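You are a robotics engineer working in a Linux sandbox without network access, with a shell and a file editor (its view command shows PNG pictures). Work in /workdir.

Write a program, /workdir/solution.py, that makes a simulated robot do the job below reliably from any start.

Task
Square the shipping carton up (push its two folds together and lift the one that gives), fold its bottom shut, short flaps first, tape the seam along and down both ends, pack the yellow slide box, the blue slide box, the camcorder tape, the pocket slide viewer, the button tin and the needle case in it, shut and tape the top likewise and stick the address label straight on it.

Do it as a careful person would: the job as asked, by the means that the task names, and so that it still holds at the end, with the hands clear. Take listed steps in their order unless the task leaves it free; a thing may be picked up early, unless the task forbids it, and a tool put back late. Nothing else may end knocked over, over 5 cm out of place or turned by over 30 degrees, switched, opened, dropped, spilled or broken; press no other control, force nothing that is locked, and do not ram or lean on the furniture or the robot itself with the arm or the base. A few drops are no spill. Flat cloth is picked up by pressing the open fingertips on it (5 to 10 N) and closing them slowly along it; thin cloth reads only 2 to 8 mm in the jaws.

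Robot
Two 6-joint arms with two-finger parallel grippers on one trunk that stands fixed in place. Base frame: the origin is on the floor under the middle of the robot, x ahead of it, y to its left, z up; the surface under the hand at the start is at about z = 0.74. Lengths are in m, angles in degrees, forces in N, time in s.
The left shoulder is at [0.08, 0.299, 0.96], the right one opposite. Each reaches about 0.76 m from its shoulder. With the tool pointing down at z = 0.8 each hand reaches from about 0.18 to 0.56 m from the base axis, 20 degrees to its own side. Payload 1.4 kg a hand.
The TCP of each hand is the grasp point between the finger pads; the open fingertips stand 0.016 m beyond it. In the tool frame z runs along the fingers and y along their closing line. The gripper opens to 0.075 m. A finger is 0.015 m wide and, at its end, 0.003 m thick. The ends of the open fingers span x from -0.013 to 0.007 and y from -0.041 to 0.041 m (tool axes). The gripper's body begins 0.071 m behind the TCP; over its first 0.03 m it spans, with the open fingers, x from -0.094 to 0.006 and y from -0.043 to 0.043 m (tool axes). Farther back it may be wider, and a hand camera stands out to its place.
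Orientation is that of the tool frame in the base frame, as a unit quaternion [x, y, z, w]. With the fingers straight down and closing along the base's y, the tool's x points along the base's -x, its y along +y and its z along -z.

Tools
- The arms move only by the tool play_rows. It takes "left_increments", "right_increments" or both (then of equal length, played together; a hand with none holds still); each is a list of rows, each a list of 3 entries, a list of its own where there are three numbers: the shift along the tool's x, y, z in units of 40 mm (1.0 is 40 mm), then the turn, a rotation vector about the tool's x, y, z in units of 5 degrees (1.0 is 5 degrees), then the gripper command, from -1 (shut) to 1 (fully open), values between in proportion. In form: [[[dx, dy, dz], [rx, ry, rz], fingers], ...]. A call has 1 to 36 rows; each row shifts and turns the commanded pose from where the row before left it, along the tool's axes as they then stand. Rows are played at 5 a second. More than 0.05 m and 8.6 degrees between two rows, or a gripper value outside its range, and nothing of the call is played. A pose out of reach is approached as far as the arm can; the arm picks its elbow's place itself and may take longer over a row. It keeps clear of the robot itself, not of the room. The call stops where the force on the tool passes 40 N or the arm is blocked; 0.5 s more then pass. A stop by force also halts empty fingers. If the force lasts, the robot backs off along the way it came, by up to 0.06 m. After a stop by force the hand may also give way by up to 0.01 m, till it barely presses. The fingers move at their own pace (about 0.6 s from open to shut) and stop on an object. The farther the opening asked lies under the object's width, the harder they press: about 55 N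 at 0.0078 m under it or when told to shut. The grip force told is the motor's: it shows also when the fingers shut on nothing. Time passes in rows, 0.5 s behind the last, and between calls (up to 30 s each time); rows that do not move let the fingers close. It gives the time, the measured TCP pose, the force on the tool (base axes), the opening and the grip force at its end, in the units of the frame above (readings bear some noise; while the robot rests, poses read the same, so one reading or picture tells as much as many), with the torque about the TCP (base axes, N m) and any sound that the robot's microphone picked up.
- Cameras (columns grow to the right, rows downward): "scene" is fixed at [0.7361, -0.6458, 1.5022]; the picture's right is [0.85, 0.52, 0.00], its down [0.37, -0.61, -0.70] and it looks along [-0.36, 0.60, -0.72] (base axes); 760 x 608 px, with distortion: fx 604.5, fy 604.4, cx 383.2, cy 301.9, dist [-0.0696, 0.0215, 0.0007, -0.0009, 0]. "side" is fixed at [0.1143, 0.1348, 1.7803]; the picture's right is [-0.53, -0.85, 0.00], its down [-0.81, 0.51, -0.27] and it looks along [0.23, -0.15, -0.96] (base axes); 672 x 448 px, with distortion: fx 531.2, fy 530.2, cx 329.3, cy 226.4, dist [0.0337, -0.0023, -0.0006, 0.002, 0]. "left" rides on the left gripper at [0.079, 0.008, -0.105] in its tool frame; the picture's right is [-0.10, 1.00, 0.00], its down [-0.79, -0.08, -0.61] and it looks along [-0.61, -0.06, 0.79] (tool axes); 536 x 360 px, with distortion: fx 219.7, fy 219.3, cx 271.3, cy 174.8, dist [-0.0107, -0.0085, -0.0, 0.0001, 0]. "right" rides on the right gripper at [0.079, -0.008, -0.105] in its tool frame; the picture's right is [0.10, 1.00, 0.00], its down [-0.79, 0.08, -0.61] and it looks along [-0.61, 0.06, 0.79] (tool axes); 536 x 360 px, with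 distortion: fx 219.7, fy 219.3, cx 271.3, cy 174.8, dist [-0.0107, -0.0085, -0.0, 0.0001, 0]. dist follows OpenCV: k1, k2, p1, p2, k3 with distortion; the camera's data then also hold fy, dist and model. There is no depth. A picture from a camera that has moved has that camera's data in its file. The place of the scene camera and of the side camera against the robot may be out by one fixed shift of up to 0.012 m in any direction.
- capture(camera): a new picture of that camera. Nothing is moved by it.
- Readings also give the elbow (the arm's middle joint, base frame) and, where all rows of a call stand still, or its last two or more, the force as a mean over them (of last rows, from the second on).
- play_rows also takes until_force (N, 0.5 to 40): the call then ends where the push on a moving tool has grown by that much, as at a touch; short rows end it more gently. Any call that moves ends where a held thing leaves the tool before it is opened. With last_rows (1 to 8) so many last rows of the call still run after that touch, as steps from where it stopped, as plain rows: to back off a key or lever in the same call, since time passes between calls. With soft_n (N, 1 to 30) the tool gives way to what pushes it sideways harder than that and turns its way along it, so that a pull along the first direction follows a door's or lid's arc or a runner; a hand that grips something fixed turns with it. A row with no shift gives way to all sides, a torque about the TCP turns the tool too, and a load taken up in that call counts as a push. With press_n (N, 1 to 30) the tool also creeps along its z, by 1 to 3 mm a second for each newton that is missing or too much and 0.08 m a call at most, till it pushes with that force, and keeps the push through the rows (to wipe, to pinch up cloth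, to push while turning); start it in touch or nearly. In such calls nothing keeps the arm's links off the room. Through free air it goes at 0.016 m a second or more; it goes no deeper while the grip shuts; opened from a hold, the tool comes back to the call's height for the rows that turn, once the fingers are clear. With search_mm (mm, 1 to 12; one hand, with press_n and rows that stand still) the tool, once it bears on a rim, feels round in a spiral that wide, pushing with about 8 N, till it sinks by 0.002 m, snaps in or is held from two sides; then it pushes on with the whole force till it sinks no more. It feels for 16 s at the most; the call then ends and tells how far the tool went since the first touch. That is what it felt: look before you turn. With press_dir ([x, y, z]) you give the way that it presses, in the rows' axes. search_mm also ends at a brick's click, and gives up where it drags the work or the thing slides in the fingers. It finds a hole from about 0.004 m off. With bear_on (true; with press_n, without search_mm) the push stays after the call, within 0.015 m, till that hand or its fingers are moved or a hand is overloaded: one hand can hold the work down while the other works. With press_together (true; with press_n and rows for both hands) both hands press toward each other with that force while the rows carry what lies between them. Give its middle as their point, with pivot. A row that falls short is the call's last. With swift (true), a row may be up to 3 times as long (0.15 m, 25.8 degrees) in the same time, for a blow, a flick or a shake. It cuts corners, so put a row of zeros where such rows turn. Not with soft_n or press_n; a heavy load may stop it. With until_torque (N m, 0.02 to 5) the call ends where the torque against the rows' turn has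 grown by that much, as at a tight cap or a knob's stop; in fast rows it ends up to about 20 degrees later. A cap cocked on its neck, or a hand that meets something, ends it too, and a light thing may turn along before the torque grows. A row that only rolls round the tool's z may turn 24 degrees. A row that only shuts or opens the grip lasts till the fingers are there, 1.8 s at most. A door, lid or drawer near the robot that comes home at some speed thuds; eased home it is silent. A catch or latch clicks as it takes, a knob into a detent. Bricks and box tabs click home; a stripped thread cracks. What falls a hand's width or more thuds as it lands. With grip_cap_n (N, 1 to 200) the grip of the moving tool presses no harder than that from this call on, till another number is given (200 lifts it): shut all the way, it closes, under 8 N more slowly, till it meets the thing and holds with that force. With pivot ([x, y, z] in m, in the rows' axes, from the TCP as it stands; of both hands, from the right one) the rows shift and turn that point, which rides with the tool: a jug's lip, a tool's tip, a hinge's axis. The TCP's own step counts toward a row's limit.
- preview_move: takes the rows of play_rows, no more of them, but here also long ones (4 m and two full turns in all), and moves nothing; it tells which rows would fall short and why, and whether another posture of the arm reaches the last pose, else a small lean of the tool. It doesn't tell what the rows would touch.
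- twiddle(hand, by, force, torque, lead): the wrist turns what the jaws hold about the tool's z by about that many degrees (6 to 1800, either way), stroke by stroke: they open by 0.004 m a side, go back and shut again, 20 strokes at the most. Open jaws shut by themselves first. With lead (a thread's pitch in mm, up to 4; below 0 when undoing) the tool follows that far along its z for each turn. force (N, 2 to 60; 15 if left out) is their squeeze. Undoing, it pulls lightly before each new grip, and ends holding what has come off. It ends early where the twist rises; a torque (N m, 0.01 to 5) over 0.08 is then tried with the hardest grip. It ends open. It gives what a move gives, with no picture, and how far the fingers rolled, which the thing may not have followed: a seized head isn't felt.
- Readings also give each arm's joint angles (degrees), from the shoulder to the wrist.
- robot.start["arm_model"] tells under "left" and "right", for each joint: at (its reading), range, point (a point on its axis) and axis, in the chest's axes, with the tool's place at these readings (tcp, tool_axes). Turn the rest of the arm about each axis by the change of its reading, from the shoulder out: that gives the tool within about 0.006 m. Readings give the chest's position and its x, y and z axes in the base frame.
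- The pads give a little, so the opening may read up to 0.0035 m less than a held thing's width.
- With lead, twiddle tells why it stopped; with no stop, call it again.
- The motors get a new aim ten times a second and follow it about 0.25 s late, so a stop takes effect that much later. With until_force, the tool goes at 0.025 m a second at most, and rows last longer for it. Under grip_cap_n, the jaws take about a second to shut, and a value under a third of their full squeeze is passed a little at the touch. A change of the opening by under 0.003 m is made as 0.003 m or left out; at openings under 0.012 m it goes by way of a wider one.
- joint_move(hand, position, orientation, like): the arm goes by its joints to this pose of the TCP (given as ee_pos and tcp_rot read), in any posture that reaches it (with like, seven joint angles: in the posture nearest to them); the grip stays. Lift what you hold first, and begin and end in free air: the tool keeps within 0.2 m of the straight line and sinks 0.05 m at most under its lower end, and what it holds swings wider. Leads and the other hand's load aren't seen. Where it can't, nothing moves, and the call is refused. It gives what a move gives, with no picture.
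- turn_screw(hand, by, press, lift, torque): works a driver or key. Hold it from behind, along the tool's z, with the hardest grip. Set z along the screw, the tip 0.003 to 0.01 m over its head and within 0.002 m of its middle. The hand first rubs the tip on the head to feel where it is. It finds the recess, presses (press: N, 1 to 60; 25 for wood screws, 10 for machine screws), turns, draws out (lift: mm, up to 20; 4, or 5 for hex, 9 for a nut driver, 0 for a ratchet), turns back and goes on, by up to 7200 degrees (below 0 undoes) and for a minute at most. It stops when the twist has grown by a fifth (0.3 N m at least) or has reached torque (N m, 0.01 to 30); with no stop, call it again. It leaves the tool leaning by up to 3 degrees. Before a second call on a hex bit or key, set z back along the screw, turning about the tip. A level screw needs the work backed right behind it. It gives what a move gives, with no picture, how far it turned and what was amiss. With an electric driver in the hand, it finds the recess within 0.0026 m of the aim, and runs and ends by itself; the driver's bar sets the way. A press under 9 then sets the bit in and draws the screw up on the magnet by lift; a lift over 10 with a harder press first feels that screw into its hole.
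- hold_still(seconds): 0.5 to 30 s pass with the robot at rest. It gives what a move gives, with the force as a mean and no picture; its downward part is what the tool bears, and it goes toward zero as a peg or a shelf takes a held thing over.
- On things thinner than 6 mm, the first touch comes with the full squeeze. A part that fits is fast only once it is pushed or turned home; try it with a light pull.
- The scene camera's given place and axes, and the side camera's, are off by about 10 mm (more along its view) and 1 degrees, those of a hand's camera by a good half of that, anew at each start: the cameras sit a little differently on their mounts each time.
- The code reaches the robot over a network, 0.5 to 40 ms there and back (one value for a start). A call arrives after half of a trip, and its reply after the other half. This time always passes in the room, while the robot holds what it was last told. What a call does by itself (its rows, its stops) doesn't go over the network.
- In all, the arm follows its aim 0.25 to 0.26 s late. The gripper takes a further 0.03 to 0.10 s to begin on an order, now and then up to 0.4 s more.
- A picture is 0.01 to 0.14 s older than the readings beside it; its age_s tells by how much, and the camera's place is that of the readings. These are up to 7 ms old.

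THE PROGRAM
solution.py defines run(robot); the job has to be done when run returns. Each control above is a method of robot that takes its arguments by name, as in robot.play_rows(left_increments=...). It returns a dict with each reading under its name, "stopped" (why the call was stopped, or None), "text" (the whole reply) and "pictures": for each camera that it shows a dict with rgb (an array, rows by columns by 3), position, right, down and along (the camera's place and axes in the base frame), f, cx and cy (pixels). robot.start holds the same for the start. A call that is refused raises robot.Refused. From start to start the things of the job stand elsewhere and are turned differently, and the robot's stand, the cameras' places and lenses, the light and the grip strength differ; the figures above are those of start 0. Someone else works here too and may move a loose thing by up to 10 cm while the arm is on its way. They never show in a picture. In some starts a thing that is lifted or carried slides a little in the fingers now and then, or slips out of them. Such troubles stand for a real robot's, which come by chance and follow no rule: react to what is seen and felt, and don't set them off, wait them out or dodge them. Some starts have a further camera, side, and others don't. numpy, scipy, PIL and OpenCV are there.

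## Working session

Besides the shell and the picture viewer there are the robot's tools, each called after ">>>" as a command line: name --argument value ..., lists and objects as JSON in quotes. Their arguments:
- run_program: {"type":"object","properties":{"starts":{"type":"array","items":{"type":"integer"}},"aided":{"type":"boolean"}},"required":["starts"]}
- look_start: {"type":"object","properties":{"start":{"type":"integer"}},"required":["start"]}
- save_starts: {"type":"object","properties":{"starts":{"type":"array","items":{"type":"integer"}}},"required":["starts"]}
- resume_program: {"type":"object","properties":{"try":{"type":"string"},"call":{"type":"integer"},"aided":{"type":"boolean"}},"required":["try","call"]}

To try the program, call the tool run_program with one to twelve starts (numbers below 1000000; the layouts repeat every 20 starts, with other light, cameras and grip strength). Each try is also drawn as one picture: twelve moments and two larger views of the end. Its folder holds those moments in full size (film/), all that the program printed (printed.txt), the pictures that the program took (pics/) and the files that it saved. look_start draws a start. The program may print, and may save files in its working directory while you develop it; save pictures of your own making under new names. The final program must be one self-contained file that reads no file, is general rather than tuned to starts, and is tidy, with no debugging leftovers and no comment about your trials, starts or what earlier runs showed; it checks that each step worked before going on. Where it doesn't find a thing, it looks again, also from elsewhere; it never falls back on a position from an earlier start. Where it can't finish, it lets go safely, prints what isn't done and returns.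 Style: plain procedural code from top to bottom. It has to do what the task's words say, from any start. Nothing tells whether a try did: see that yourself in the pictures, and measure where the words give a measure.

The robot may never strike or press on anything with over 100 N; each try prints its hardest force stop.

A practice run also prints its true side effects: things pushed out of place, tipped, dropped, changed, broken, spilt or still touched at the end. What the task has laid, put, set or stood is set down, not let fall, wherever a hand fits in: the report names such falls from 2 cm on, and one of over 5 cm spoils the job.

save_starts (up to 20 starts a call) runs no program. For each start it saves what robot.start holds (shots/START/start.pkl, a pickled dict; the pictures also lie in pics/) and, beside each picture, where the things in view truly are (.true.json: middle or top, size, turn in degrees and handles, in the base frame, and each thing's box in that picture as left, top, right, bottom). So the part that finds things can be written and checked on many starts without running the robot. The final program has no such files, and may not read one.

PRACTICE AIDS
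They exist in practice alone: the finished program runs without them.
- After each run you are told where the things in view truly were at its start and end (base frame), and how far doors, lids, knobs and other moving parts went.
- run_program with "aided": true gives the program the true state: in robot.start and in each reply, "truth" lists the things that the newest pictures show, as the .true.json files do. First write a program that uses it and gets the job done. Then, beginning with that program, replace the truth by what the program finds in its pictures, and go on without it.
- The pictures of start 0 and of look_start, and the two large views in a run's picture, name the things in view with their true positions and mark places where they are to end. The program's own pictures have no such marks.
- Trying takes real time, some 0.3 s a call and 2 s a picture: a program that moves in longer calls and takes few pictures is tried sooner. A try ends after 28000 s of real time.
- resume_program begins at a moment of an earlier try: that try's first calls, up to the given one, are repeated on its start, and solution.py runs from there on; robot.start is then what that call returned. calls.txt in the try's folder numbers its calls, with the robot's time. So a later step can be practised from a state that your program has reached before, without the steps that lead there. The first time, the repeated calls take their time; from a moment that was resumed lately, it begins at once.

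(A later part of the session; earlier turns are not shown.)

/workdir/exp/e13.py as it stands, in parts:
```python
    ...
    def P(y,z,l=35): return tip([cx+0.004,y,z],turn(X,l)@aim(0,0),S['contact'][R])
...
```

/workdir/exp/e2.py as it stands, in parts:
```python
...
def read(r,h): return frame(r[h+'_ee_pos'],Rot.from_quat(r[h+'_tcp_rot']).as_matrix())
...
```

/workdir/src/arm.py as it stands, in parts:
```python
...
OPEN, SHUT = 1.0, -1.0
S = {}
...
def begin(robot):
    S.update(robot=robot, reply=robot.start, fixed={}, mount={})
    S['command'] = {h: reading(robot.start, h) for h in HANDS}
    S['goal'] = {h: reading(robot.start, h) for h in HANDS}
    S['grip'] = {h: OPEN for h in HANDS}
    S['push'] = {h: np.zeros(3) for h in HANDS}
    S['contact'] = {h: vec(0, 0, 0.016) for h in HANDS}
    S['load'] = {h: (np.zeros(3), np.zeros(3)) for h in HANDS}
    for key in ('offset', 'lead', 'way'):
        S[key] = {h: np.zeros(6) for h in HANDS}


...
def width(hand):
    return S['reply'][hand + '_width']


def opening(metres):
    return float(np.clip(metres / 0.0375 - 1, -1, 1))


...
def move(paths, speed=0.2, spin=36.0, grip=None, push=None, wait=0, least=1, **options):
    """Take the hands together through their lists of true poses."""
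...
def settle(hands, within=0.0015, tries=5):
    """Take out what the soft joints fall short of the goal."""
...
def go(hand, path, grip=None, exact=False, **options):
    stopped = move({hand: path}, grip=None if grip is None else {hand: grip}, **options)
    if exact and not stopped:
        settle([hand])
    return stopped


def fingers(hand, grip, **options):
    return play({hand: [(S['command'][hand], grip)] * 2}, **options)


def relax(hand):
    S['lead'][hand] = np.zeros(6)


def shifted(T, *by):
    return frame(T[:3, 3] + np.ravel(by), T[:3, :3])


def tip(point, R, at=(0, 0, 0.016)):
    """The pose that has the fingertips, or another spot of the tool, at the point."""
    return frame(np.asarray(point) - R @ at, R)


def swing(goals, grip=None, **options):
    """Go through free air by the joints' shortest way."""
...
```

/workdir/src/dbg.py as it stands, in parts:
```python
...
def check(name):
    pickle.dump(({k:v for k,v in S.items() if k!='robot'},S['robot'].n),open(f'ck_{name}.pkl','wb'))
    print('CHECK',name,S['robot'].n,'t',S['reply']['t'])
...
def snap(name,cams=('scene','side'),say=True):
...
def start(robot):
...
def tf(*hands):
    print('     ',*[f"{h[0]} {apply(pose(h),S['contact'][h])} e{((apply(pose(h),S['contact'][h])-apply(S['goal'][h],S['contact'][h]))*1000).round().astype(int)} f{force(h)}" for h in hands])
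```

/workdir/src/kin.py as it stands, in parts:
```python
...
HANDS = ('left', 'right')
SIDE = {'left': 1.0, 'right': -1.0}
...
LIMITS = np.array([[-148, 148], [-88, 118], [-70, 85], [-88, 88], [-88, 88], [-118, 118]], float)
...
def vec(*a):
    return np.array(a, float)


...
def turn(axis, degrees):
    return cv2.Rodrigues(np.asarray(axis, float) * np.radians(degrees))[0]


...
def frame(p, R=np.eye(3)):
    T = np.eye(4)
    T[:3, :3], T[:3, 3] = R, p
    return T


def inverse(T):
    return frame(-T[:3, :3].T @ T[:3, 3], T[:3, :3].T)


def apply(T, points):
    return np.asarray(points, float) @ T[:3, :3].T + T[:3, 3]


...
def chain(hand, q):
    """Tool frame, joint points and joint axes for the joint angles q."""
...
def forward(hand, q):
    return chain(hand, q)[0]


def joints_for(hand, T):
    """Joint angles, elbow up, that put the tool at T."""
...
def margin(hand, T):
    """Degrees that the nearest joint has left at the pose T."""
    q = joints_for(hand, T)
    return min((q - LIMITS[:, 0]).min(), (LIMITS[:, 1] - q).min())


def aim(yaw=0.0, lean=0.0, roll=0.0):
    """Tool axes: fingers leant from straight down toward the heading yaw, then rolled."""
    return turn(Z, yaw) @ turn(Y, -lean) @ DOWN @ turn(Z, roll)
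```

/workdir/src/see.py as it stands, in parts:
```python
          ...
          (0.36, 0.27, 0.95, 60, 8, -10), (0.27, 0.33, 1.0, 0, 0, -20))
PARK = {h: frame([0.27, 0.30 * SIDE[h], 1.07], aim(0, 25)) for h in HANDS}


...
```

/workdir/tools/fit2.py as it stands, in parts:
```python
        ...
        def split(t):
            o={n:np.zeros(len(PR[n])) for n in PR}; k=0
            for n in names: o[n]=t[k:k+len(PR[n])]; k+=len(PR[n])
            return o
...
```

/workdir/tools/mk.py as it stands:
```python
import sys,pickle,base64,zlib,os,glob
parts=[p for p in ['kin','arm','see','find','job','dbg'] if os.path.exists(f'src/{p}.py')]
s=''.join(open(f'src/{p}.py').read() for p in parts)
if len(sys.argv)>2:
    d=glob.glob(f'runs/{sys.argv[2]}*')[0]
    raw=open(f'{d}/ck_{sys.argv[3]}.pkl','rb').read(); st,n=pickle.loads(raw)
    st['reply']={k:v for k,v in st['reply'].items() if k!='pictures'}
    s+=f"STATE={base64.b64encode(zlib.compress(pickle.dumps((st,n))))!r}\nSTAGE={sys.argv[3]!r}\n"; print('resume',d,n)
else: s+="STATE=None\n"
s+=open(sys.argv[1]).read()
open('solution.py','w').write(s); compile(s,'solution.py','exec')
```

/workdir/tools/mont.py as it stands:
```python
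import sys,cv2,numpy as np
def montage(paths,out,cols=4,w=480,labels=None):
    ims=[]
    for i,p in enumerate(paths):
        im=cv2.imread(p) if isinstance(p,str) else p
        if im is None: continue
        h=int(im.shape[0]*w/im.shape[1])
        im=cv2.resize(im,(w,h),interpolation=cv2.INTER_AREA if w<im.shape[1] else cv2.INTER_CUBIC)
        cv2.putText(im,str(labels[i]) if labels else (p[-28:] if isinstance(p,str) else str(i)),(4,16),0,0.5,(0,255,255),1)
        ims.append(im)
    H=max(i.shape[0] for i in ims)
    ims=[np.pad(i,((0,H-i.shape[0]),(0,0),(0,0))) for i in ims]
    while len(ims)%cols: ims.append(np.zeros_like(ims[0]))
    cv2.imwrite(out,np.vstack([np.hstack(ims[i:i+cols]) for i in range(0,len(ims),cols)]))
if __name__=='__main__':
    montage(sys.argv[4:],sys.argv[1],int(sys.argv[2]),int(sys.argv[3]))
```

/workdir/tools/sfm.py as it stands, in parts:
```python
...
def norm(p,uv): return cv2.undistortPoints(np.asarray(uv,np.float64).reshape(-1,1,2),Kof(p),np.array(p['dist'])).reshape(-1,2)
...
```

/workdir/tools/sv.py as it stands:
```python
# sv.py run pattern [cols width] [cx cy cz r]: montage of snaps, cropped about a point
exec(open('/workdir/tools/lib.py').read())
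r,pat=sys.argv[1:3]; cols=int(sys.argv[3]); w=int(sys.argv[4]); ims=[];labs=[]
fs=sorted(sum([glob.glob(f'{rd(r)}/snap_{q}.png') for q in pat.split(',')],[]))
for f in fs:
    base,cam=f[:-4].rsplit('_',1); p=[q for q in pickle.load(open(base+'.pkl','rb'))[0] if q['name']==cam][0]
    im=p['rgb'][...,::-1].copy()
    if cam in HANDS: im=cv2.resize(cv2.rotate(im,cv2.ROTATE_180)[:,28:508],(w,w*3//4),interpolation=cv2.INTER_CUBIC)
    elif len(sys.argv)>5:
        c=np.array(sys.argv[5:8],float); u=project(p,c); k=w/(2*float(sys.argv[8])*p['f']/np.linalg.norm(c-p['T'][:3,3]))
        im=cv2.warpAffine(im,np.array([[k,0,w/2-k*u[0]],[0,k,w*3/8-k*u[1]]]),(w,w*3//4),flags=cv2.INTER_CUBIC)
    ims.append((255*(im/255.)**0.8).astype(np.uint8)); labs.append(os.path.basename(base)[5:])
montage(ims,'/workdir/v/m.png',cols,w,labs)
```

View /workdir/v/m.png

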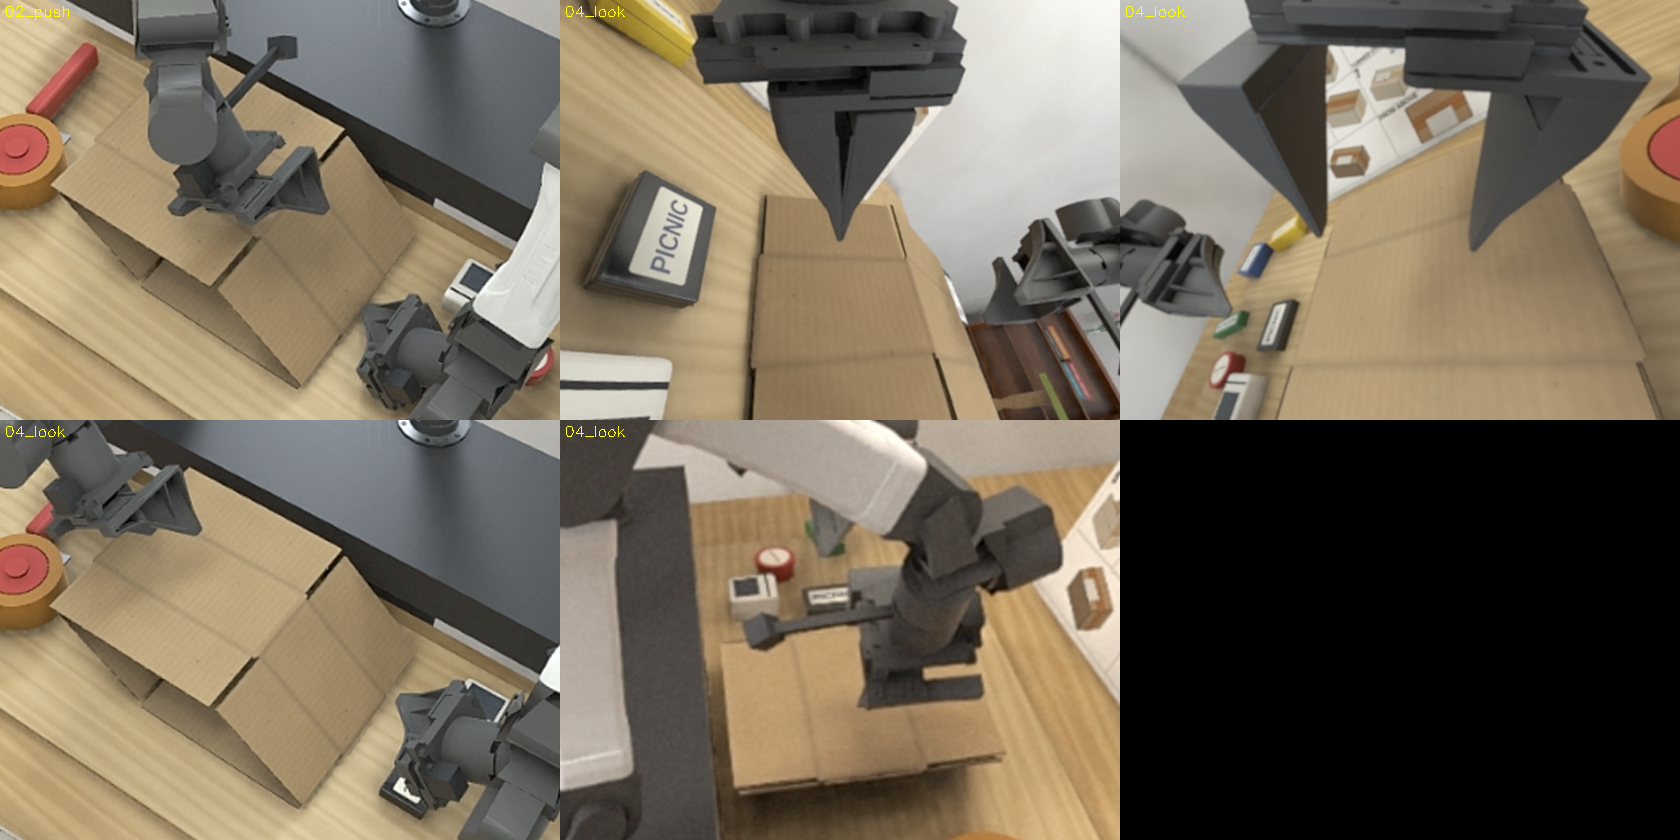

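```bash
cd /workdir
cat >> src/dbg.py <<'E'
def part(T,n):
    t=T.get('shipping carton '+n); return None if t is None else np.array(t['centre'])
def parts(T):
    print('     ',' '.join(''.join(w[0] for w in n.split()[2:])+str(t['centre']) for n,t in T.items() if 'now' in t))
E
cat > exp/e14.py <<'E'
def hold(h,p,roll,yaw=0,lean=58):
    s=SIDE[h]
    return tip(p,turn(Z,yaw-s*8)@turn(X,-s*lean)@aim(0,0,-s*roll))
def run(robot):
    start(robot)
    S['contact']={h:vec(0,0,0.016) for h in HANDS}
    for h in HANDS: relax(h)
    c=vec(0.304,0.0095,0.826); yaw=-3.5
    def both(c,yaw,half,roll): return {h:hold(h,c+SIDE[h]*half*turn(Z,yaw)@Y,roll,yaw*0.5) for h in HANDS}
    def seq(*a): return {h:[b[h] for b in a] for h in HANDS}
    p=c-0.022*X
    move(seq({'left':shifted(S['goal']['left'],0,0.01,0.08),'right':shifted(S['goal']['right'],0,-0.05,0.04)},both(p+0.03*Z,yaw,0.15,-20)),speed=0.1)
    move(both(p,yaw,0.125,-35),grip={h:SHUT for h in HANDS},speed=0.06); settle(HANDS,0.002)
    def sq(yaw,F=3.5): return {h:-SIDE[h]*F*turn(Z,yaw)@Y for h in HANDS}
    move(both(p,yaw,0.111,-35),push=sq(yaw),least=5); T=snap('held'); tf(*HANDS); parts(T)
    q=vec(0.35,0.0,0.925)
    move(seq(both(p+0.04*Z,yaw,0.111,-25),both((p+q)/2+0.04*Z,yaw,0.111,15)),push=sq(yaw),speed=0.06,spin=30); T=snap('half'); tf(*HANDS); parts(T)
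    move(both(q,0,0.111,65),push=sq(0),speed=0.06,spin=30); T=snap('full'); tf(*HANDS); parts(T)
    q[2]=0.892
    move(both(q,0,0.111,65),push=sq(0),speed=0.04); T=snap('down'); tf(*HANDS)
    move(both(q,0,0.115,65),least=3); move(both(q,0,0.16,0)); T=snap('free'); parts(T)
    check('stood')
E
python3 tools/mk.py exp/e14.py 024 back
```

```text
resume runs/024_start14 125
```

>>> resume_program --try "024_start14" --call 125 --aided true

```text
start 14: the program ran to its end; ended at 171 s after 23 calls; force stops 0; side effects: keep carton back is still touched; picture: runs/026_start14/film.png
truly, at the start (base frame, m): shipping carton middle [0.313, 0.042, 0.751], turned -90.0 degrees; yellow slide box middle [0.533, 0.291, 0.762], turned 116.0 degrees; shipping carton inside top [0.271, 0.042, 0.827], turned -90.0 degrees; blue slide box middle [0.485, 0.381, 0.764], turned 169.0 degrees; camcorder tape middle [0.336, 0.228, 0.758], turned 0.0 degrees; pocket slide viewer middle [0.231, 0.227, 0.766], turned -90.0 degrees; button tin middle [0.268, 0.307, 0.762], turned -74.0 degrees; needle case middle [0.345, 0.374, 0.759], turned 103.0 degrees; address label middle [0.421, -0.457, 0.824], turned -90.0 degrees; shipping carton back bottom flap middle [0.227, -0.108, 0.76], turned to 0.0 degrees (shut 90.0, open 0.0); shipping carton back wall middle [0.314, -0.107, 0.76], turned to 178.0 degrees (shut 90.0, open 0.0); shipping carton front bottom flap middle [0.226, 0.042, 0.751], turned to 0.0 degrees (shut 90.0, open 0.0); packing board middle [0.343, -0.062, 0.744], turned -90.0 degrees; shipping carton left bottom flap middle [0.23, 0.077, 0.757], turned to 0.0 degrees (shut 90.0, open 0.0); shipping carton left wall middle [0.312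, 0.078, 0.757], turned to 2.0 degrees (shut 90.0, open 0.0); shipping carton right bottom flap middle [0.232, -0.143, 0.753], turned to -0.0 degrees (shut 90.0, open 0.0)
truly, at the end (base frame, m): shipping carton middle [0.316, 0.057, 0.751], turned -91.0 degrees; yellow slide box middle [0.533, 0.29, 0.762], turned 116.0 degrees; blue slide box middle [0.485, 0.381, 0.764], turned 169.0 degrees; camcorder tape middle [0.336, 0.228, 0.758], turned 0.0 degrees; pocket slide viewer middle [0.231, 0.227, 0.766], turned -90.0 degrees; needle case middle [0.345, 0.374, 0.759], turned 103.0 degrees; address label middle [0.421, -0.457, 0.824], turned -90.0 degrees; shipping carton left top flap middle [0.4, 0.16, 0.827], turned to 1.3 degrees (shut 90.0, open 0.0); shipping carton left wall middle [0.317, 0.162, 0.828], turned to 85.3 degrees (shut 90.0, open 0.0); shipping carton back wall middle [0.316, 0.045, 0.904], turned to 94.7 degrees (shut 90.0, open 0.0); shipping carton back top flap middle [0.402, 0.043, 0.905], turned to -1.0 degrees (shut 90.0, open 0.0); shipping carton right wall middle [0.314, -0.061, 0.827], turned to 85.3 degrees (shut 90.0, open 0.0); shipping carton right top flap middle [0.396, -0.062, 0.827], turned to 0.7 degrees (shut 90.0, open 0.0); shipping carton left bottom flap middle [0.235, 0.164, 0.828], turned to 0.0 degrees (shut 90.0, open 0.0); shipping carton back bottom flap middle [0.229, 0.046, 0.904], turned to 0.0 degrees (shut 90.0, open 0.0); red tape gun middle [0.354, -0.315, 0.778], turned 5.0 degrees
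truly, parts that move: shipping carton back bottom flap turns from 90 (shut) to 0 (open) degrees: 0 at the start, 0 to 0 on the way, 0 at the end; shipping carton back wall turns from 90 (shut) to 0 (open) degrees: 178 at the start, 45 to 178 on the way, 94.7 at the end; shipping carton front bottom flap turns from 90 (shut) to 0 (open) degrees: 0 at the start, 0 to 0 on the way, 0 at the end; shipping carton left bottom flap turns from 90 (shut) to 0 (open) degrees: 0 at the start, 0 to 0 on the way, 0 at the end; shipping carton left wall turns from 90 (shut) to 0 (open) degrees: 2 at the start, 2 to 135 on the way, 85.3 at the end; shipping carton right bottom flap turns from 90 (shut) to 0 (open) degrees: -0 at the start, -0 to -0 on the way, -0 at the end; shipping carton right wall turns from 90 (shut) to 0 (open) degrees: 116.6 at the start, 57.9 to 135 on the way, 85.3 at the end; shipping carton left top flap turns from 90 (shut) to 0 (open) degrees: 2.8 at the start, 1.3 to 3.9 on the way, 1.3 at the end
0 held [0.304, 0.024, 0.752] -94.0 1 lw=74 rw=74 rbf=0 lbf=0 ltf=1 rtf=0 bw=105
      l [0.297 0.126 0.834] e[8 5 8] f[ -0.9 -11.8  -6.5] r [ 0.278 -0.108  0.825] e[ 2 -7 -1] f[-0.5  9.8 -4.3]
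      lw[0.31, 0.117, 0.826] rw[0.296, -0.106, 0.828] rbf[0.214, -0.101, 0.828] lbf[0.228, 0.122, 0.826] ltf[0.393, 0.111, 0.825] rtf[0.378, -0.111, 0.828] bw[0.302, -0.013, 0.901]
1 half [0.315, 0.056, 0.751] -91.0 0 bw=106 lw=73 rw=73 btf=-1 ltf=1 rbf=0 rtf=0 bbf=0
      l [0.326 0.109 0.928] e[ 3 -7 12] f[ 1.1 -0.8 -0. ] r [ 0.313 -0.1    0.927] e[ 3  6 12] f[-0.3 -1.3  1.3]
      bw[0.314, 0.013, 0.898] lw[0.316, 0.146, 0.825] rw[0.313, -0.077, 0.824] btf[0.401, 0.012, 0.899] ltf[0.399, 0.144, 0.825] rbf[0.231, -0.076, 0.824] rtf[0.395, -0.078, 0.824] bbf[0.228, 0.014, 0.898]
2 full [0.315, 0.056, 0.751] -91.0 0 bw=106 btf=-1 ltf=1 lw=73 rw=73 rtf=0 bbf=0 lbf=0
      l [0.354 0.105 0.936] e[ 4 -6 11] f[ 1.7 -1.4 -1. ] r [ 0.353 -0.105  0.937] e[ 3  6 12] f[-0.6 -0.7  0.3]
      bw[0.314, 0.013, 0.898] btf[0.401, 0.012, 0.899] ltf[0.399, 0.144, 0.825] lw[0.316, 0.146, 0.825] rw[0.313, -0.077, 0.824] rtf[0.395, -0.078, 0.824] bbf[0.228, 0.014, 0.898] lbf[0.234, 0.147, 0.825]
3 down [0.315, 0.056, 0.751] -91.0 0 ltf=1 lw=73 rw=73 rtf=0 bw=106 btf=-1 rbf=0 lbf=0
      l [0.355 0.105 0.908] e[ 5 -6 16] f[ 1.5 -1.7 -1.8] r [ 0.353 -0.106  0.903] e[ 3  5 11] f[ 0.  -0.  -0.3]
4 free [0.316, 0.057, 0.751] -91.0 0 ltf=1 lw=85 bw=94 btf=-1 rw=85 rtf=0 lbf=0 bbf=0
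      ltf[0.4, 0.16, 0.827] lw[0.317, 0.162, 0.828] bw[0.316, 0.045, 0.904] btf[0.402, 0.043, 0.905] rw[0.314, -0.061, 0.827] rtf[0.396, -0.062, 0.827] lbf[0.235, 0.164, 0.828] bbf[0.229, 0.046, 0.904]
CHECK stood 148 t 170.8
```

```bash
cd /workdir && python3 tools/sv.py 026 '*scene,04*side' 3 500 0.33 0.0 0.88 0.3
```

```text
(no output)
```

View /workdir/v/m.png

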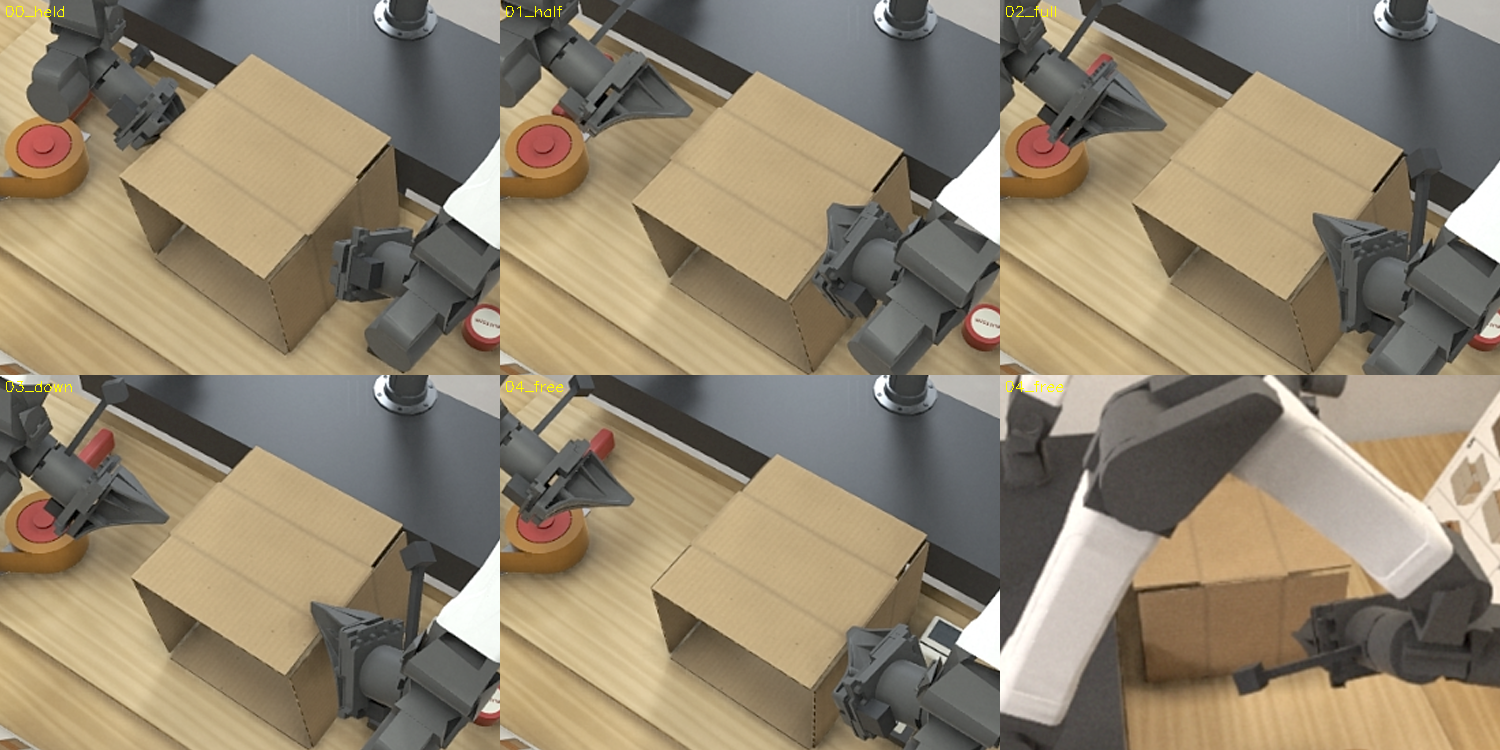

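```bash
cd /workdir
cat > tools/body.py <<'E'
def hull(w):
    y=w/2
    return np.array([[0.005,y+.003,.016],[-.007,y+.003,.016],[0.005,-y-.003,.016],[-.007,-y-.003,.016],
      [.006,y+.026,-.062],[.006,-y-.026,-.062],[-.066,y+.026,-.062],[-.066,-y-.026,-.062]]
      +[[x,s*.045,z] for x in (.006,-.094) for s in (1,-1) for z in (-.071,-.101)])
def balls(h,T,w=0.0):
    q=joints_for(h,T); _,P,A=chain(h,q); out=[]
    for a,b,r in ((P[1],P[2],.036),(P[2],P[3],.038),(P[3],P[4],.04),(P[4],P[4]+.06*T[:3,2],.034)):
        out+=[(*p,r) for p in np.linspace(a,b,int(np.linalg.norm(b-a)/.03)+2)]
    H=hull(w); loc=[(*p,.002) for p in H]+[(*(H[i]*t+H[j]*(1-t)),.002) for i,j in ((0,4),(2,5),(1,6),(3,7)) for t in (.25,.5,.75)]
    loc+=[(x,y,-.086,.018) for x in (-.01,-.044,-.078) for y in (-.028,0,.028)]+[(.079,.008*SIDE[h],-.108,.02),(.045,0,-.115,.008),(.015,0,-.125,.008)]
    loc+=[(-.012,s*(w/2+.005),-.02,.012) for s in (1,-1)]+[(-.025,s*(w/2+.005),-.045,.02) for s in (1,-1)]
    loc=np.array(loc); return np.vstack([out,np.c_[apply(T,loc[:,:3]),loc[:,3]]])
def boxdist(B,lo,hi,T=np.eye(4)):
    p=apply(inverse(T),B[:,:3]); d=np.maximum(lo-p,p-hi); return (np.linalg.norm(np.maximum(d,0),axis=1)+np.minimum(d.max(1),0)-B[:,3]).min()
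def clear(h,T,w=0.0):
    B=balls(h,T,w)[8:]
    return min(boxdist(B,vec(-.2,-.42,.7),vec(.165,.42,.845)),(np.linalg.norm(B[:,:2],axis=1)-B[:,3]).min()-.035)
def apart(TL,TR,wl=0.0,wr=0.0,extra=None):
    A,B=balls('left',TL,wl),balls('right',TR,wr)
    if extra is not None: B=np.vstack([B,extra])
    return (np.linalg.norm(A[:,None,:3]-B[:,:3],axis=2)-A[:,None,3]-B[:,3]).min()
E
cat > /tmp/a.py <<'E'
exec(open('/workdir/tools/lib.py').read()); exec(open('/workdir/tools/body.py').read())
LIE=np.array([-Y,Z,-X]).T
import itertools
for h in HANDS:
  res=[]
  for x0,gx,lam,roll,dl in itertools.product((0.31,0.35),(-0.06,0,0.06),(-45,-30,-15,0,15,30,45),(0,180),(25,35)):
    H=frame([gx,0.075,0.105],aim(0,lam,roll)); ms=[];cl=[];me=[]
    for cy in (-0.13,-0.03,0.07):
        T=frame([x0,cy,0.824],LIE)@H; T=frame(T[:3,3],turn(Y,dl)@T[:3,:3])
        ms.append(margin(h,T)); cl.append(clear(h,T,0.05))
        E=frame([0.37,np.clip(cy,-0.11,0.0),0.89],turn(Z,-55 if h=='left' else -90))@H; me.append(margin(h,E))
    res.append((round(min(ms+me+[1000*min(cl)])),x0,gx,lam,roll,dl,np.round(ms),np.round(cl,3),np.round(me)))
  res.sort(key=lambda r:-r[0])
  for r in res[:5]+[r for r in res if r[1]==0.31][:4]: print(h,*r)
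E
python3 /tmp/a.py
```

```text
left 12 0.35 0 30 0 35 [48. 33. 12.] [0.024 0.035 0.04 ] [24. 33. 34.]
left 12 0.35 0.06 45 0 35 [60. 34. 12.] [0.033 0.037 0.037] [33. 55. 56.]
left 9 0.35 0.06 45 0 25 [47. 32.  9.] [0.024 0.031 0.031] [33. 55. 56.]
left 7 0.35 0 30 0 25 [41. 29.  7.] [0.014 0.021 0.03 ] [24. 33. 34.]
left 4 0.31 0.06 45 0 35 [55. 33. 11.] [0.004 0.008 0.028] [33. 55. 56.]
left 4 0.31 0.06 45 0 35 [55. 33. 11.] [0.004 0.008 0.028] [33. 55. 56.]
left 0 0.31 0 45 0 35 [43. 20. -0.] [0.005 0.026 0.028] [56. 59. 59.]
left -5 0.31 0 30 0 35 [44. 34. 13.] [-0.005 -0.004  0.03 ] [24. 33. 34.]
left -5 0.31 0.06 45 0 25 [48. 31.  8.] [-0.005 -0.005  0.022] [33. 55. 56.]
right 2 0.35 0 -30 180 35 [ 2. 20. 43.] [0.04  0.04  0.029] [14. 14. 11.]
right 1 0.35 -0.06 -45 180 35 [ 1. 21. 44.] [0.037 0.037 0.037] [29. 33. 32.]
right 0 0.31 -0.06 -45 180 35 [-0. 20. 43.] [0.028 0.026 0.005] [29. 33. 32.]
right -1 0.31 0.06 -30 180 35 [-1.  9. 29.] [0.03  0.03  0.002] [10. 14. 14.]
right -3 0.35 0.06 -30 180 35 [-3.  8. 29.] [0.04  0.04  0.039] [10. 14. 14.]
right 0 0.31 -0.06 -45 180 35 [-0. 20. 43.] [0.028 0.026 0.005] [29. 33. 32.]
right -1 0.31 0.06 -30 180 35 [-1.  9. 29.] [0.03  0.03  0.002] [10. 14. 14.]
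right -6 0.31 -0.06 -45 180 25 [-5. 17. 41.] [ 0.022  0.015 -0.006] [29. 33. 32.]
right -6 0.31 -0.06 -30 180 35 [13. 34. 44.] [ 0.03  -0.004 -0.005] [14.  6. -6.]
```

```bash
cd /workdir && cat > exp/e14.py <<'E'
LIE=np.array([-Y,Z,-X]).T
def run(robot):
    start(robot)
    S['contact']={h:vec(0,0,0.016) for h in HANDS}; L='left'; R='right'
    for h in HANDS: relax(h)
    move({L:shifted(S['goal'][L],0,0.02,0.2),R:shifted(S['goal'][R],0,-0.15,0.06)},speed=0.15)
    C=frame([0.303,-0.006,0.901-0.075],turn(Z,-3.5)@LIE); H=frame([0.04,0.075,0.103],aim(0,40,0))
    E=apply(C,[0,-0.077,-0.123]); ax=-C[:3,0]
    def tipped(a): return frame(E,turn(ax,a))@frame(-E)@C
    T=C@H; T=frame(T[:3,3],turn(ax,33)@T[:3,:3])
    swing({L:T@frame([0,0,-0.06])},grip={L:opening(0.06)})
    go(L,[shifted(T,-0.04,0.02,0.005),T],speed=0.05); snap('at',['left','scene'])
    go(L,tipped(33)@H,grip=opening(0.008),speed=0.08); fingers(L,SHUT); snap('grip',['left','scene']); tf(L)
    F=frame([0.37,-0.03,0.872],turn(Z,-55))
    go(L,[shifted(tipped(60),-0.06,0,0.01)@H,shifted(F,0,0,0.025)@H],speed=0.1,spin=30); settle([L]); T=snap('air'); parts(T)
    go(L,F@H,speed=0.03); fingers(L,opening(0.03)); go(L,F@H@frame([0,0,-0.08])); T=snap('free',['left','scene','side']); parts(T)
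    check('stood')
E
python3 tools/mk.py exp/e14.py 024 back
```

```text
resume runs/024_start14 125
```

>>> resume_program --try "024_start14" --call 125 --aided true

```text
start 14: the program ran to its end; ended at 173 s after 21 calls; force stops 0; side effects: keep carton left bottom is still touched; picture: runs/027_start14/film.png
truly, at the start (base frame, m): shipping carton middle [0.313, 0.042, 0.751], turned -90.0 degrees; yellow slide box middle [0.533, 0.291, 0.762], turned 116.0 degrees; shipping carton inside top [0.271, 0.042, 0.827], turned -90.0 degrees; blue slide box middle [0.485, 0.381, 0.764], turned 169.0 degrees; camcorder tape middle [0.336, 0.228, 0.758], turned 0.0 degrees; pocket slide viewer middle [0.231, 0.227, 0.766], turned -90.0 degrees; button tin middle [0.268, 0.307, 0.762], turned -74.0 degrees; needle case middle [0.345, 0.374, 0.759], turned 103.0 degrees; address label middle [0.421, -0.457, 0.824], turned -90.0 degrees; shipping carton back bottom flap middle [0.227, -0.108, 0.76], turned to 0.0 degrees (shut 90.0, open 0.0); shipping carton back wall middle [0.314, -0.107, 0.76], turned to 178.0 degrees (shut 90.0, open 0.0); shipping carton front bottom flap middle [0.226, 0.042, 0.751], turned to 0.0 degrees (shut 90.0, open 0.0); packing board middle [0.343, -0.062, 0.744], turned -90.0 degrees; shipping carton left bottom flap middle [0.23, 0.077, 0.757], turned to 0.0 degrees (shut 90.0, open 0.0); shipping carton left wall middle [0.312, 0.078, 0.757], turned to 2.0 degrees (shut 90.0, open 0.0); shipping carton right bottom flap middle [0.232, -0.143, 0.753], turned to -0.0 degrees (shut 90.0, open 0.0)
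truly, at the end (base frame, m): shipping carton middle [0.287, 0.012, 0.751], turned -84.0 degrees; yellow slide box middle [0.533, 0.29, 0.762], turned 116.0 degrees; shipping carton inside top [0.245, 0.008, 0.827], turned -84.0 degrees; blue slide box middle [0.485, 0.381, 0.764], turned 169.0 degrees; camcorder tape middle [0.336, 0.228, 0.758], turned 0.0 degrees; pocket slide viewer middle [0.231, 0.227, 0.766], turned -90.0 degrees; button tin middle [0.268, 0.307, 0.762], turned -74.0 degrees; needle case middle [0.345, 0.374, 0.759], turned 103.0 degrees; address label middle [0.421, -0.457, 0.824], turned -90.0 degrees; shipping carton back wall middle [0.297, -0.09, 0.864], turned to 133.3 degrees (shut 90.0, open 0.0); shipping carton right wall middle [0.303, -0.15, 0.806], turned to 46.7 degrees (shut 90.0, open 0.0); shipping carton back top flap middle [0.383, -0.082, 0.865], turned to -1.1 degrees (shut 90.0, open 0.0); shipping carton right bottom flap middle [0.221, -0.158, 0.806], turned to -0.0 degrees (shut 90.0, open 0.0); shipping carton back bottom flap middle [0.211, -0.098, 0.864], turned to 0.0 degrees (shut 90.0, open 0.0); shipping carton right top flap middle [0.385, -0.141, 0.806], turned to 0.7 degrees (shut 90.0, open 0.0); red tape gun middle [0.354, -0.315, 0.778], turned 5.0 degrees
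truly, parts that move: shipping carton back bottom flap turns from 90 (shut) to 0 (open) degrees: 0 at the start, 0 to 0 on the way, 0 at the end; shipping carton back wall turns from 90 (shut) to 0 (open) degrees: 178 at the start, 102.1 to 178 on the way, 133.3 at the end; shipping carton front bottom flap turns from 90 (shut) to 0 (open) degrees: 0 at the start, 0 to 0.3 on the way, 0.3 at the end; shipping carton left bottom flap turns from 90 (shut) to 0 (open) degrees: 0 at the start, 0 to 0 on the way, -0 at the end; shipping carton left wall turns from 90 (shut) to 0 (open) degrees: 2 at the start, 2 to 77.9 on the way, 44.5 at the end; shipping carton right bottom flap turns from 90 (shut) to 0 (open) degrees: -0 at the start, -0 to -0 on the way, -0 at the end; shipping carton right wall turns from 90 (shut) to 0 (open) degrees: 77.9 at the start, 44.3 to 77.9 on the way, 46.7 at the end; shipping carton right top flap turns from 90 (shut) to 0 (open) degrees: 0.7 at the start, 0.7 to 0.7 on the way, 0.7 at the end
0 at [0.287, 0.012, 0.751] -84.0 0 bbf=0 bw=135 lbf=0 rbf=0 fbf=0 lw=44 rw=44 btf=-1
1 grip [0.287, 0.012, 0.751] -84.0 0 bw=134 btf=-1 bbf=0 rw=45 rbf=0 rtf=0
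      l [ 0.329 -0.055  0.994] e[3 3 1] f[-3.5  3.4  2.1]
2 air [0.287, 0.012, 0.751] -84.0 0 btf=-1 bw=134 rw=45 bbf=0 rbf=0 rtf=0 ltf=1
      btf[0.383, -0.083, 0.863] bw[0.297, -0.092, 0.862] rw[0.303, -0.151, 0.805] bbf[0.211, -0.1, 0.862] rbf[0.221, -0.159, 0.805] rtf[0.385, -0.142, 0.805] ltf[0.363, 0.078, 0.807]
3 free [0.287, 0.012, 0.751] -84.0 0 bw=133 rw=46 btf=-1 rbf=0 bbf=0 rtf=0 ltf=1
      bw[0.297, -0.09, 0.864] rw[0.303, -0.15, 0.806] btf[0.383, -0.082, 0.865] rbf[0.221, -0.158, 0.806] bbf[0.211, -0.098, 0.864] rtf[0.385, -0.141, 0.806] ltf[0.363, 0.079, 0.808]
CHECK stood 146 t 173.2
```

```bash
cd /workdir && python3 tools/sv.py 027 '*scene,01*left,03*side' 3 500 0.33 0.0 0.88 0.3
```

```text
(no output)
```

View /workdir/v/m.png

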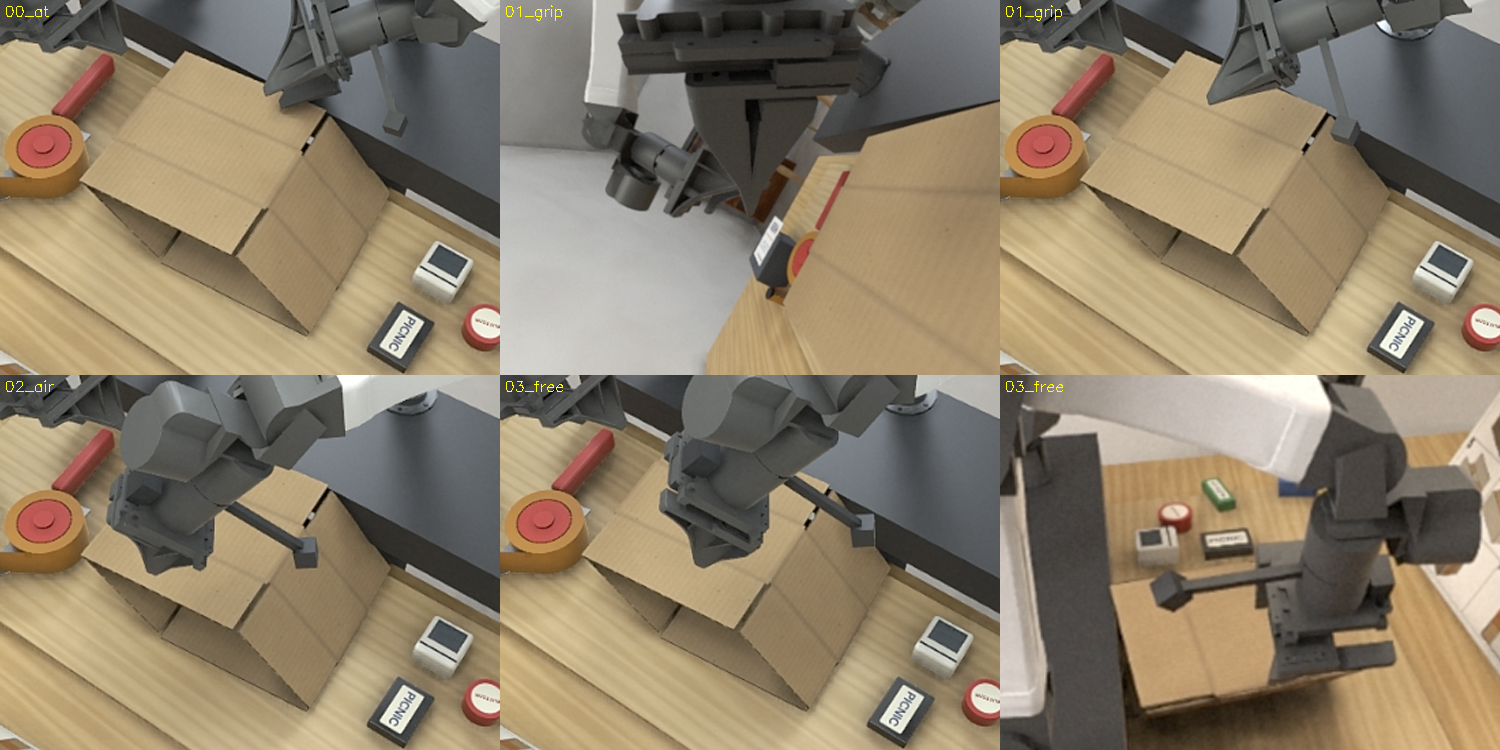

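```bash
cd /workdir && python3 - <<'E'
s=open('src/arm.py').read()
s=s.replace("S.update(robot=robot, reply=robot.start, fixed={}, mount={})","S.update(robot=robot, reply=robot.start, fixed={}, mount={}, solids={}, carried={})")
s+='''

# ---------------------------------------------------------------- keeping clear

PARK = {h: frame([0.27, 0.30 * SIDE[h], 1.07], aim(0, 25)) for h in HANDS}
STAND = [(frame([0, 0, 0.77]), (0.165, 0.42, 0.075)), (frame([0, 0, 1.1]), (0.035, 0.035, 0.4)),
         (frame([0.5, 0, 0.649]), (0.5, 1, 0.1))]


def balls(hand, q, gap):
    """Balls (x, y, z, radius) that stand for the arm, its hand with the jaws so far apart, and what it carries."""
    T, P, _ = chain(hand, q)
    tool = [(x, y, -0.086, 0.019) for x in (-0.01, -0.044, -0.078) for y in (-0.03, 0, 0.03)]
    tool += [(x, s * (gap / 2 + y), z, r) for s in (-1, 1) for x, y, z, r in (
        (0, 0, 0.011, 0.005), (-0.004, 0.002, -0.004, 0.008), (-0.008, 0.004, -0.022, 0.012),
        (-0.006, 0.012, -0.052, 0.015), (-0.03, 0.008, -0.045, 0.014), (-0.056, 0.012, -0.06, 0.015))]
    tool += [(0.079, 0.008 * SIDE[hand], -0.11, 0.021), (0.045, 0, -0.12, 0.01), (0.015, 0, -0.13, 0.01),
             (-0.044, 0, -0.125, 0.033), (-0.044, 0, -0.166, 0.04), *S['carried'].get(hand, ())]
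    tool = np.array(tool)
    arm = np.vstack([np.linspace(P[2], P[3], 7), (P[1] + P[2]) / 2])
    return np.vstack([np.c_[apply(T, tool[:, :3]), tool[:, 3]], np.c_[arm, np.full(8, 0.038)]])


def room(hand, q, gap, other=None):
    """How far the arm is from the stand, the table, the known things and the other arm's balls."""
    B = balls(hand, q, gap)
    least = 1.0 if other is None else (np.linalg.norm(B[:, None, :3] - other[:, :3], axis=2)
                                       - B[:, 3:] - other[:, 3]).min()
    for T, half in STAND + list(S['solids'].values()):
        out = abs((B[:, :3] - T[:3, 3]) @ T[:3, :3]) - half
        least = min(least, (np.linalg.norm(np.maximum(out, 0), axis=1) + np.minimum(out.max(1), 0) - B[:, 3]).min())
    return least


def travel(hand, goal, grip=None, speed=0.22, spin=40.0):
    """Go to the goal by the joints, as high and far round as it takes to keep clear."""
    mate = HANDS[hand == 'left']
    other = balls(mate, joints_for(mate, S['goal'][mate]), width(mate))
    gap = max(width(hand), 0 if grip is None else (grip + 1) * 0.0375)
    a, b = joints_for(hand, S['goal'][hand]), joints_for(hand, goal)

    def raised(q, by):
        return np.clip(q + by * vec(0, -0.7, -0.3, 0.6, 0, 0), LIMITS[:, 0] + 4, LIMITS[:, 1] - 4) if by else q

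    def cost(p, q):
        far = abs((q - p) * vec(1, 1, 1, 0.6, 0.5, 0.3)).max()
        tight = [max(0.0, 0.03 - room(hand, k, gap, other)) for k in np.linspace(p, q, int(far / 3) + 2)]
        return far * (1 + np.mean((np.array(tight) / 0.01) ** 3)) + 2

    nodes = [a, b] + [raised(q, by) for q in (a, b, (a + b) / 2) for by in (8, 20, 36)] + [joints_for(hand, PARK[hand])]
    routes, done = {0: (0.0, [0])}, set()
    while 1 not in done:
        i = min(routes.keys() - done, key=routes.get)
        done.add(i)
        for j in set(range(len(nodes))) - done if i != 1 else ():
            routes[j] = min(routes.get(j, (np.inf, [])), (routes[i][0] + cost(nodes[i], nodes[j]), routes[i][1] + [j]))
    route = [nodes[i] for i in routes[1][1]]
    relax(hand)
    return go(hand, [forward(hand, k) for p, q in zip(route, route[1:])
                     for k in np.linspace(p, q, int(abs(q - p).max() / 14) + 2)[1:]], grip, speed=speed, spin=spin)
'''
open('src/arm.py','w').write(s)
s=open('src/see.py').read()
s=s.replace("PARK = {h: frame([0.27, 0.30 * SIDE[h], 1.07], aim(0, 25)) for h in HANDS}\n","")
open('src/see.py','w').write(s)
s=open('exp/e14.py').read()
s=s.replace("    swing({L:T@frame([0,0,-0.06])},grip={L:opening(0.06)})\n    go(L,[shifted(T,-0.04,0.02,0.005),T]","    S['solids']['carton']=(frame([0.304,0.01,0.826]),(0.127,0.13,0.078)); t=time.time()\n    travel(L,shifted(T,-0.035,0.02,0.015),grip=opening(0.06)); print(time.time()-t,room(L,joints_for(L,S['goal'][L]),0.06)); snap('pre',['scene'])\n    go(L,[T]")
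open('exp/e14.py','w').write(s)
E
python3 tools/mk.py exp/e14.py 024 back
```

```text
resume runs/024_start14 125
```

>>> resume_program --try "024_start14" --call 125 --aided true

```text
start 14: the program ran to its end; ended at 172 s after 21 calls; force stops 0; side effects: none; picture: runs/028_start14/film.png
truly, at the start (base frame, m): shipping carton middle [0.313, 0.042, 0.751], turned -90.0 degrees; yellow slide box middle [0.533, 0.291, 0.762], turned 116.0 degrees; shipping carton inside top [0.271, 0.042, 0.827], turned -90.0 degrees; blue slide box middle [0.485, 0.381, 0.764], turned 169.0 degrees; camcorder tape middle [0.336, 0.228, 0.758], turned 0.0 degrees; pocket slide viewer middle [0.231, 0.227, 0.766], turned -90.0 degrees; button tin middle [0.268, 0.307, 0.762], turned -74.0 degrees; needle case middle [0.345, 0.374, 0.759], turned 103.0 degrees; address label middle [0.421, -0.457, 0.824], turned -90.0 degrees; shipping carton back bottom flap middle [0.227, -0.108, 0.76], turned to 0.0 degrees (shut 90.0, open 0.0); shipping carton back wall middle [0.314, -0.107, 0.76], turned to 178.0 degrees (shut 90.0, open 0.0); shipping carton front bottom flap middle [0.226, 0.042, 0.751], turned to 0.0 degrees (shut 90.0, open 0.0); packing board middle [0.343, -0.062, 0.744], turned -90.0 degrees; shipping carton left bottom flap middle [0.23, 0.077, 0.757], turned to 0.0 degrees (shut 90.0, open 0.0); shipping carton left wall middle [0.312, 0.078, 0.757], turned to 2.0 degrees (shut 90.0, open 0.0); shipping carton right bottom flap middle [0.232, -0.143, 0.753], turned to -0.0 degrees (shut 90.0, open 0.0)
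truly, at the end (base frame, m): shipping carton middle [0.298, 0.059, 0.751], turned -89.0 degrees; yellow slide box middle [0.533, 0.29, 0.762], turned 116.0 degrees; shipping carton inside top [0.256, 0.058, 0.827], turned -89.0 degrees; blue slide box middle [0.485, 0.381, 0.764], turned 169.0 degrees; camcorder tape middle [0.336, 0.228, 0.758], turned 0.0 degrees; pocket slide viewer middle [0.231, 0.227, 0.766], turned -90.0 degrees; button tin middle [0.268, 0.307, 0.762], turned -74.0 degrees; needle case middle [0.345, 0.374, 0.759], turned 103.0 degrees; address label middle [0.421, -0.457, 0.824], turned -90.0 degrees; shipping carton back top flap middle [0.386, -0.039, 0.868], turned to -1.1 degrees (shut 90.0, open 0.0); shipping carton back wall middle [0.299, -0.041, 0.867], turned to 131.5 degrees (shut 90.0, open 0.0); shipping carton right wall middle [0.3, -0.103, 0.808], turned to 48.5 degrees (shut 90.0, open 0.0); red tape gun middle [0.354, -0.315, 0.778], turned 5.0 degrees; shipping carton right top flap middle [0.383, -0.101, 0.808], turned to 0.7 degrees (shut 90.0, open 0.0); shipping carton right bottom flap middle [0.218, -0.104, 0.808], turned to 0.1 degrees (shut 90.0, open 0.0); shipping carton back bottom flap middle [0.213, -0.042, 0.866], turned to 1.4 degrees (shut 90.0, open 0.0)
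truly, parts that move: shipping carton back bottom flap turns from 90 (shut) to 0 (open) degrees: 0 at the start, 0 to 3.5 on the way, 1.4 at the end; shipping carton back wall turns from 90 (shut) to 0 (open) degrees: 178 at the start, 102.1 to 178 on the way, 131.5 at the end; shipping carton front bottom flap turns from 90 (shut) to 0 (open) degrees: 0 at the start, 0 to 1.7 on the way, 1.3 at the end; shipping carton left bottom flap turns from 90 (shut) to 0 (open) degrees: 0 at the start, 0 to 0 on the way, 0 at the end; shipping carton left wall turns from 90 (shut) to 0 (open) degrees: 2 at the start, 2 to 77.9 on the way, 77.6 at the end; shipping carton right bottom flap turns from 90 (shut) to 0 (open) degrees: -0 at the start, -0 to 0.8 on the way, 0.1 at the end; shipping carton right wall turns from 90 (shut) to 0 (open) degrees: 77.9 at the start, 48.5 to 77.9 on the way, 48.5 at the end; shipping carton right top flap turns from 90 (shut) to 0 (open) degrees: 0.7 at the start, 0.7 to 0.7 on the way, 0.7 at the end
4.582056522369385 -0.013735357538051603
0 pre [0.283, 0.051, 0.752] -90.0 2 bbf=3 bw=116 rbf=0 rw=63 lbf=0 fbf=1 btf=-1
1 at [0.298, 0.059, 0.751] -89.0 0 bbf=2 bw=131 rbf=0 rw=48 fbf=1 btf=-1 lbf=0
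2 grip [0.298, 0.059, 0.751] -89.0 0 bw=131 btf=-1 bbf=1 rw=48 rtf=0 rbf=0
      l [ 0.33  -0.055  0.993] e[3 2 0] f[-3.1  2.8  1.6]
3 air [0.298, 0.059, 0.751] -89.0 0 btf=-1 bw=131 rw=48 rtf=0 rbf=0 bbf=1
      btf[0.386, -0.039, 0.868] bw[0.299, -0.041, 0.867] rw[0.3, -0.103, 0.808] rtf[0.383, -0.101, 0.808] rbf[0.218, -0.104, 0.808] bbf[0.213, -0.042, 0.866]
4 free [0.298, 0.059, 0.751] -89.0 0 btf=-1 bw=131 rw=48 rtf=0 rbf=0 bbf=1
      btf[0.386, -0.039, 0.868] bw[0.299, -0.041, 0.867] rw[0.3, -0.103, 0.808] rtf[0.383, -0.101, 0.808] rbf[0.218, -0.104, 0.808] bbf[0.213, -0.042, 0.866]
CHECK stood 146 t 171.9
```

```bash
cd /workdir && python3 tools/sv.py 028 '*scene,04*side' 3 500 0.33 0.0 0.88 0.3
```

```text
(no output)
```

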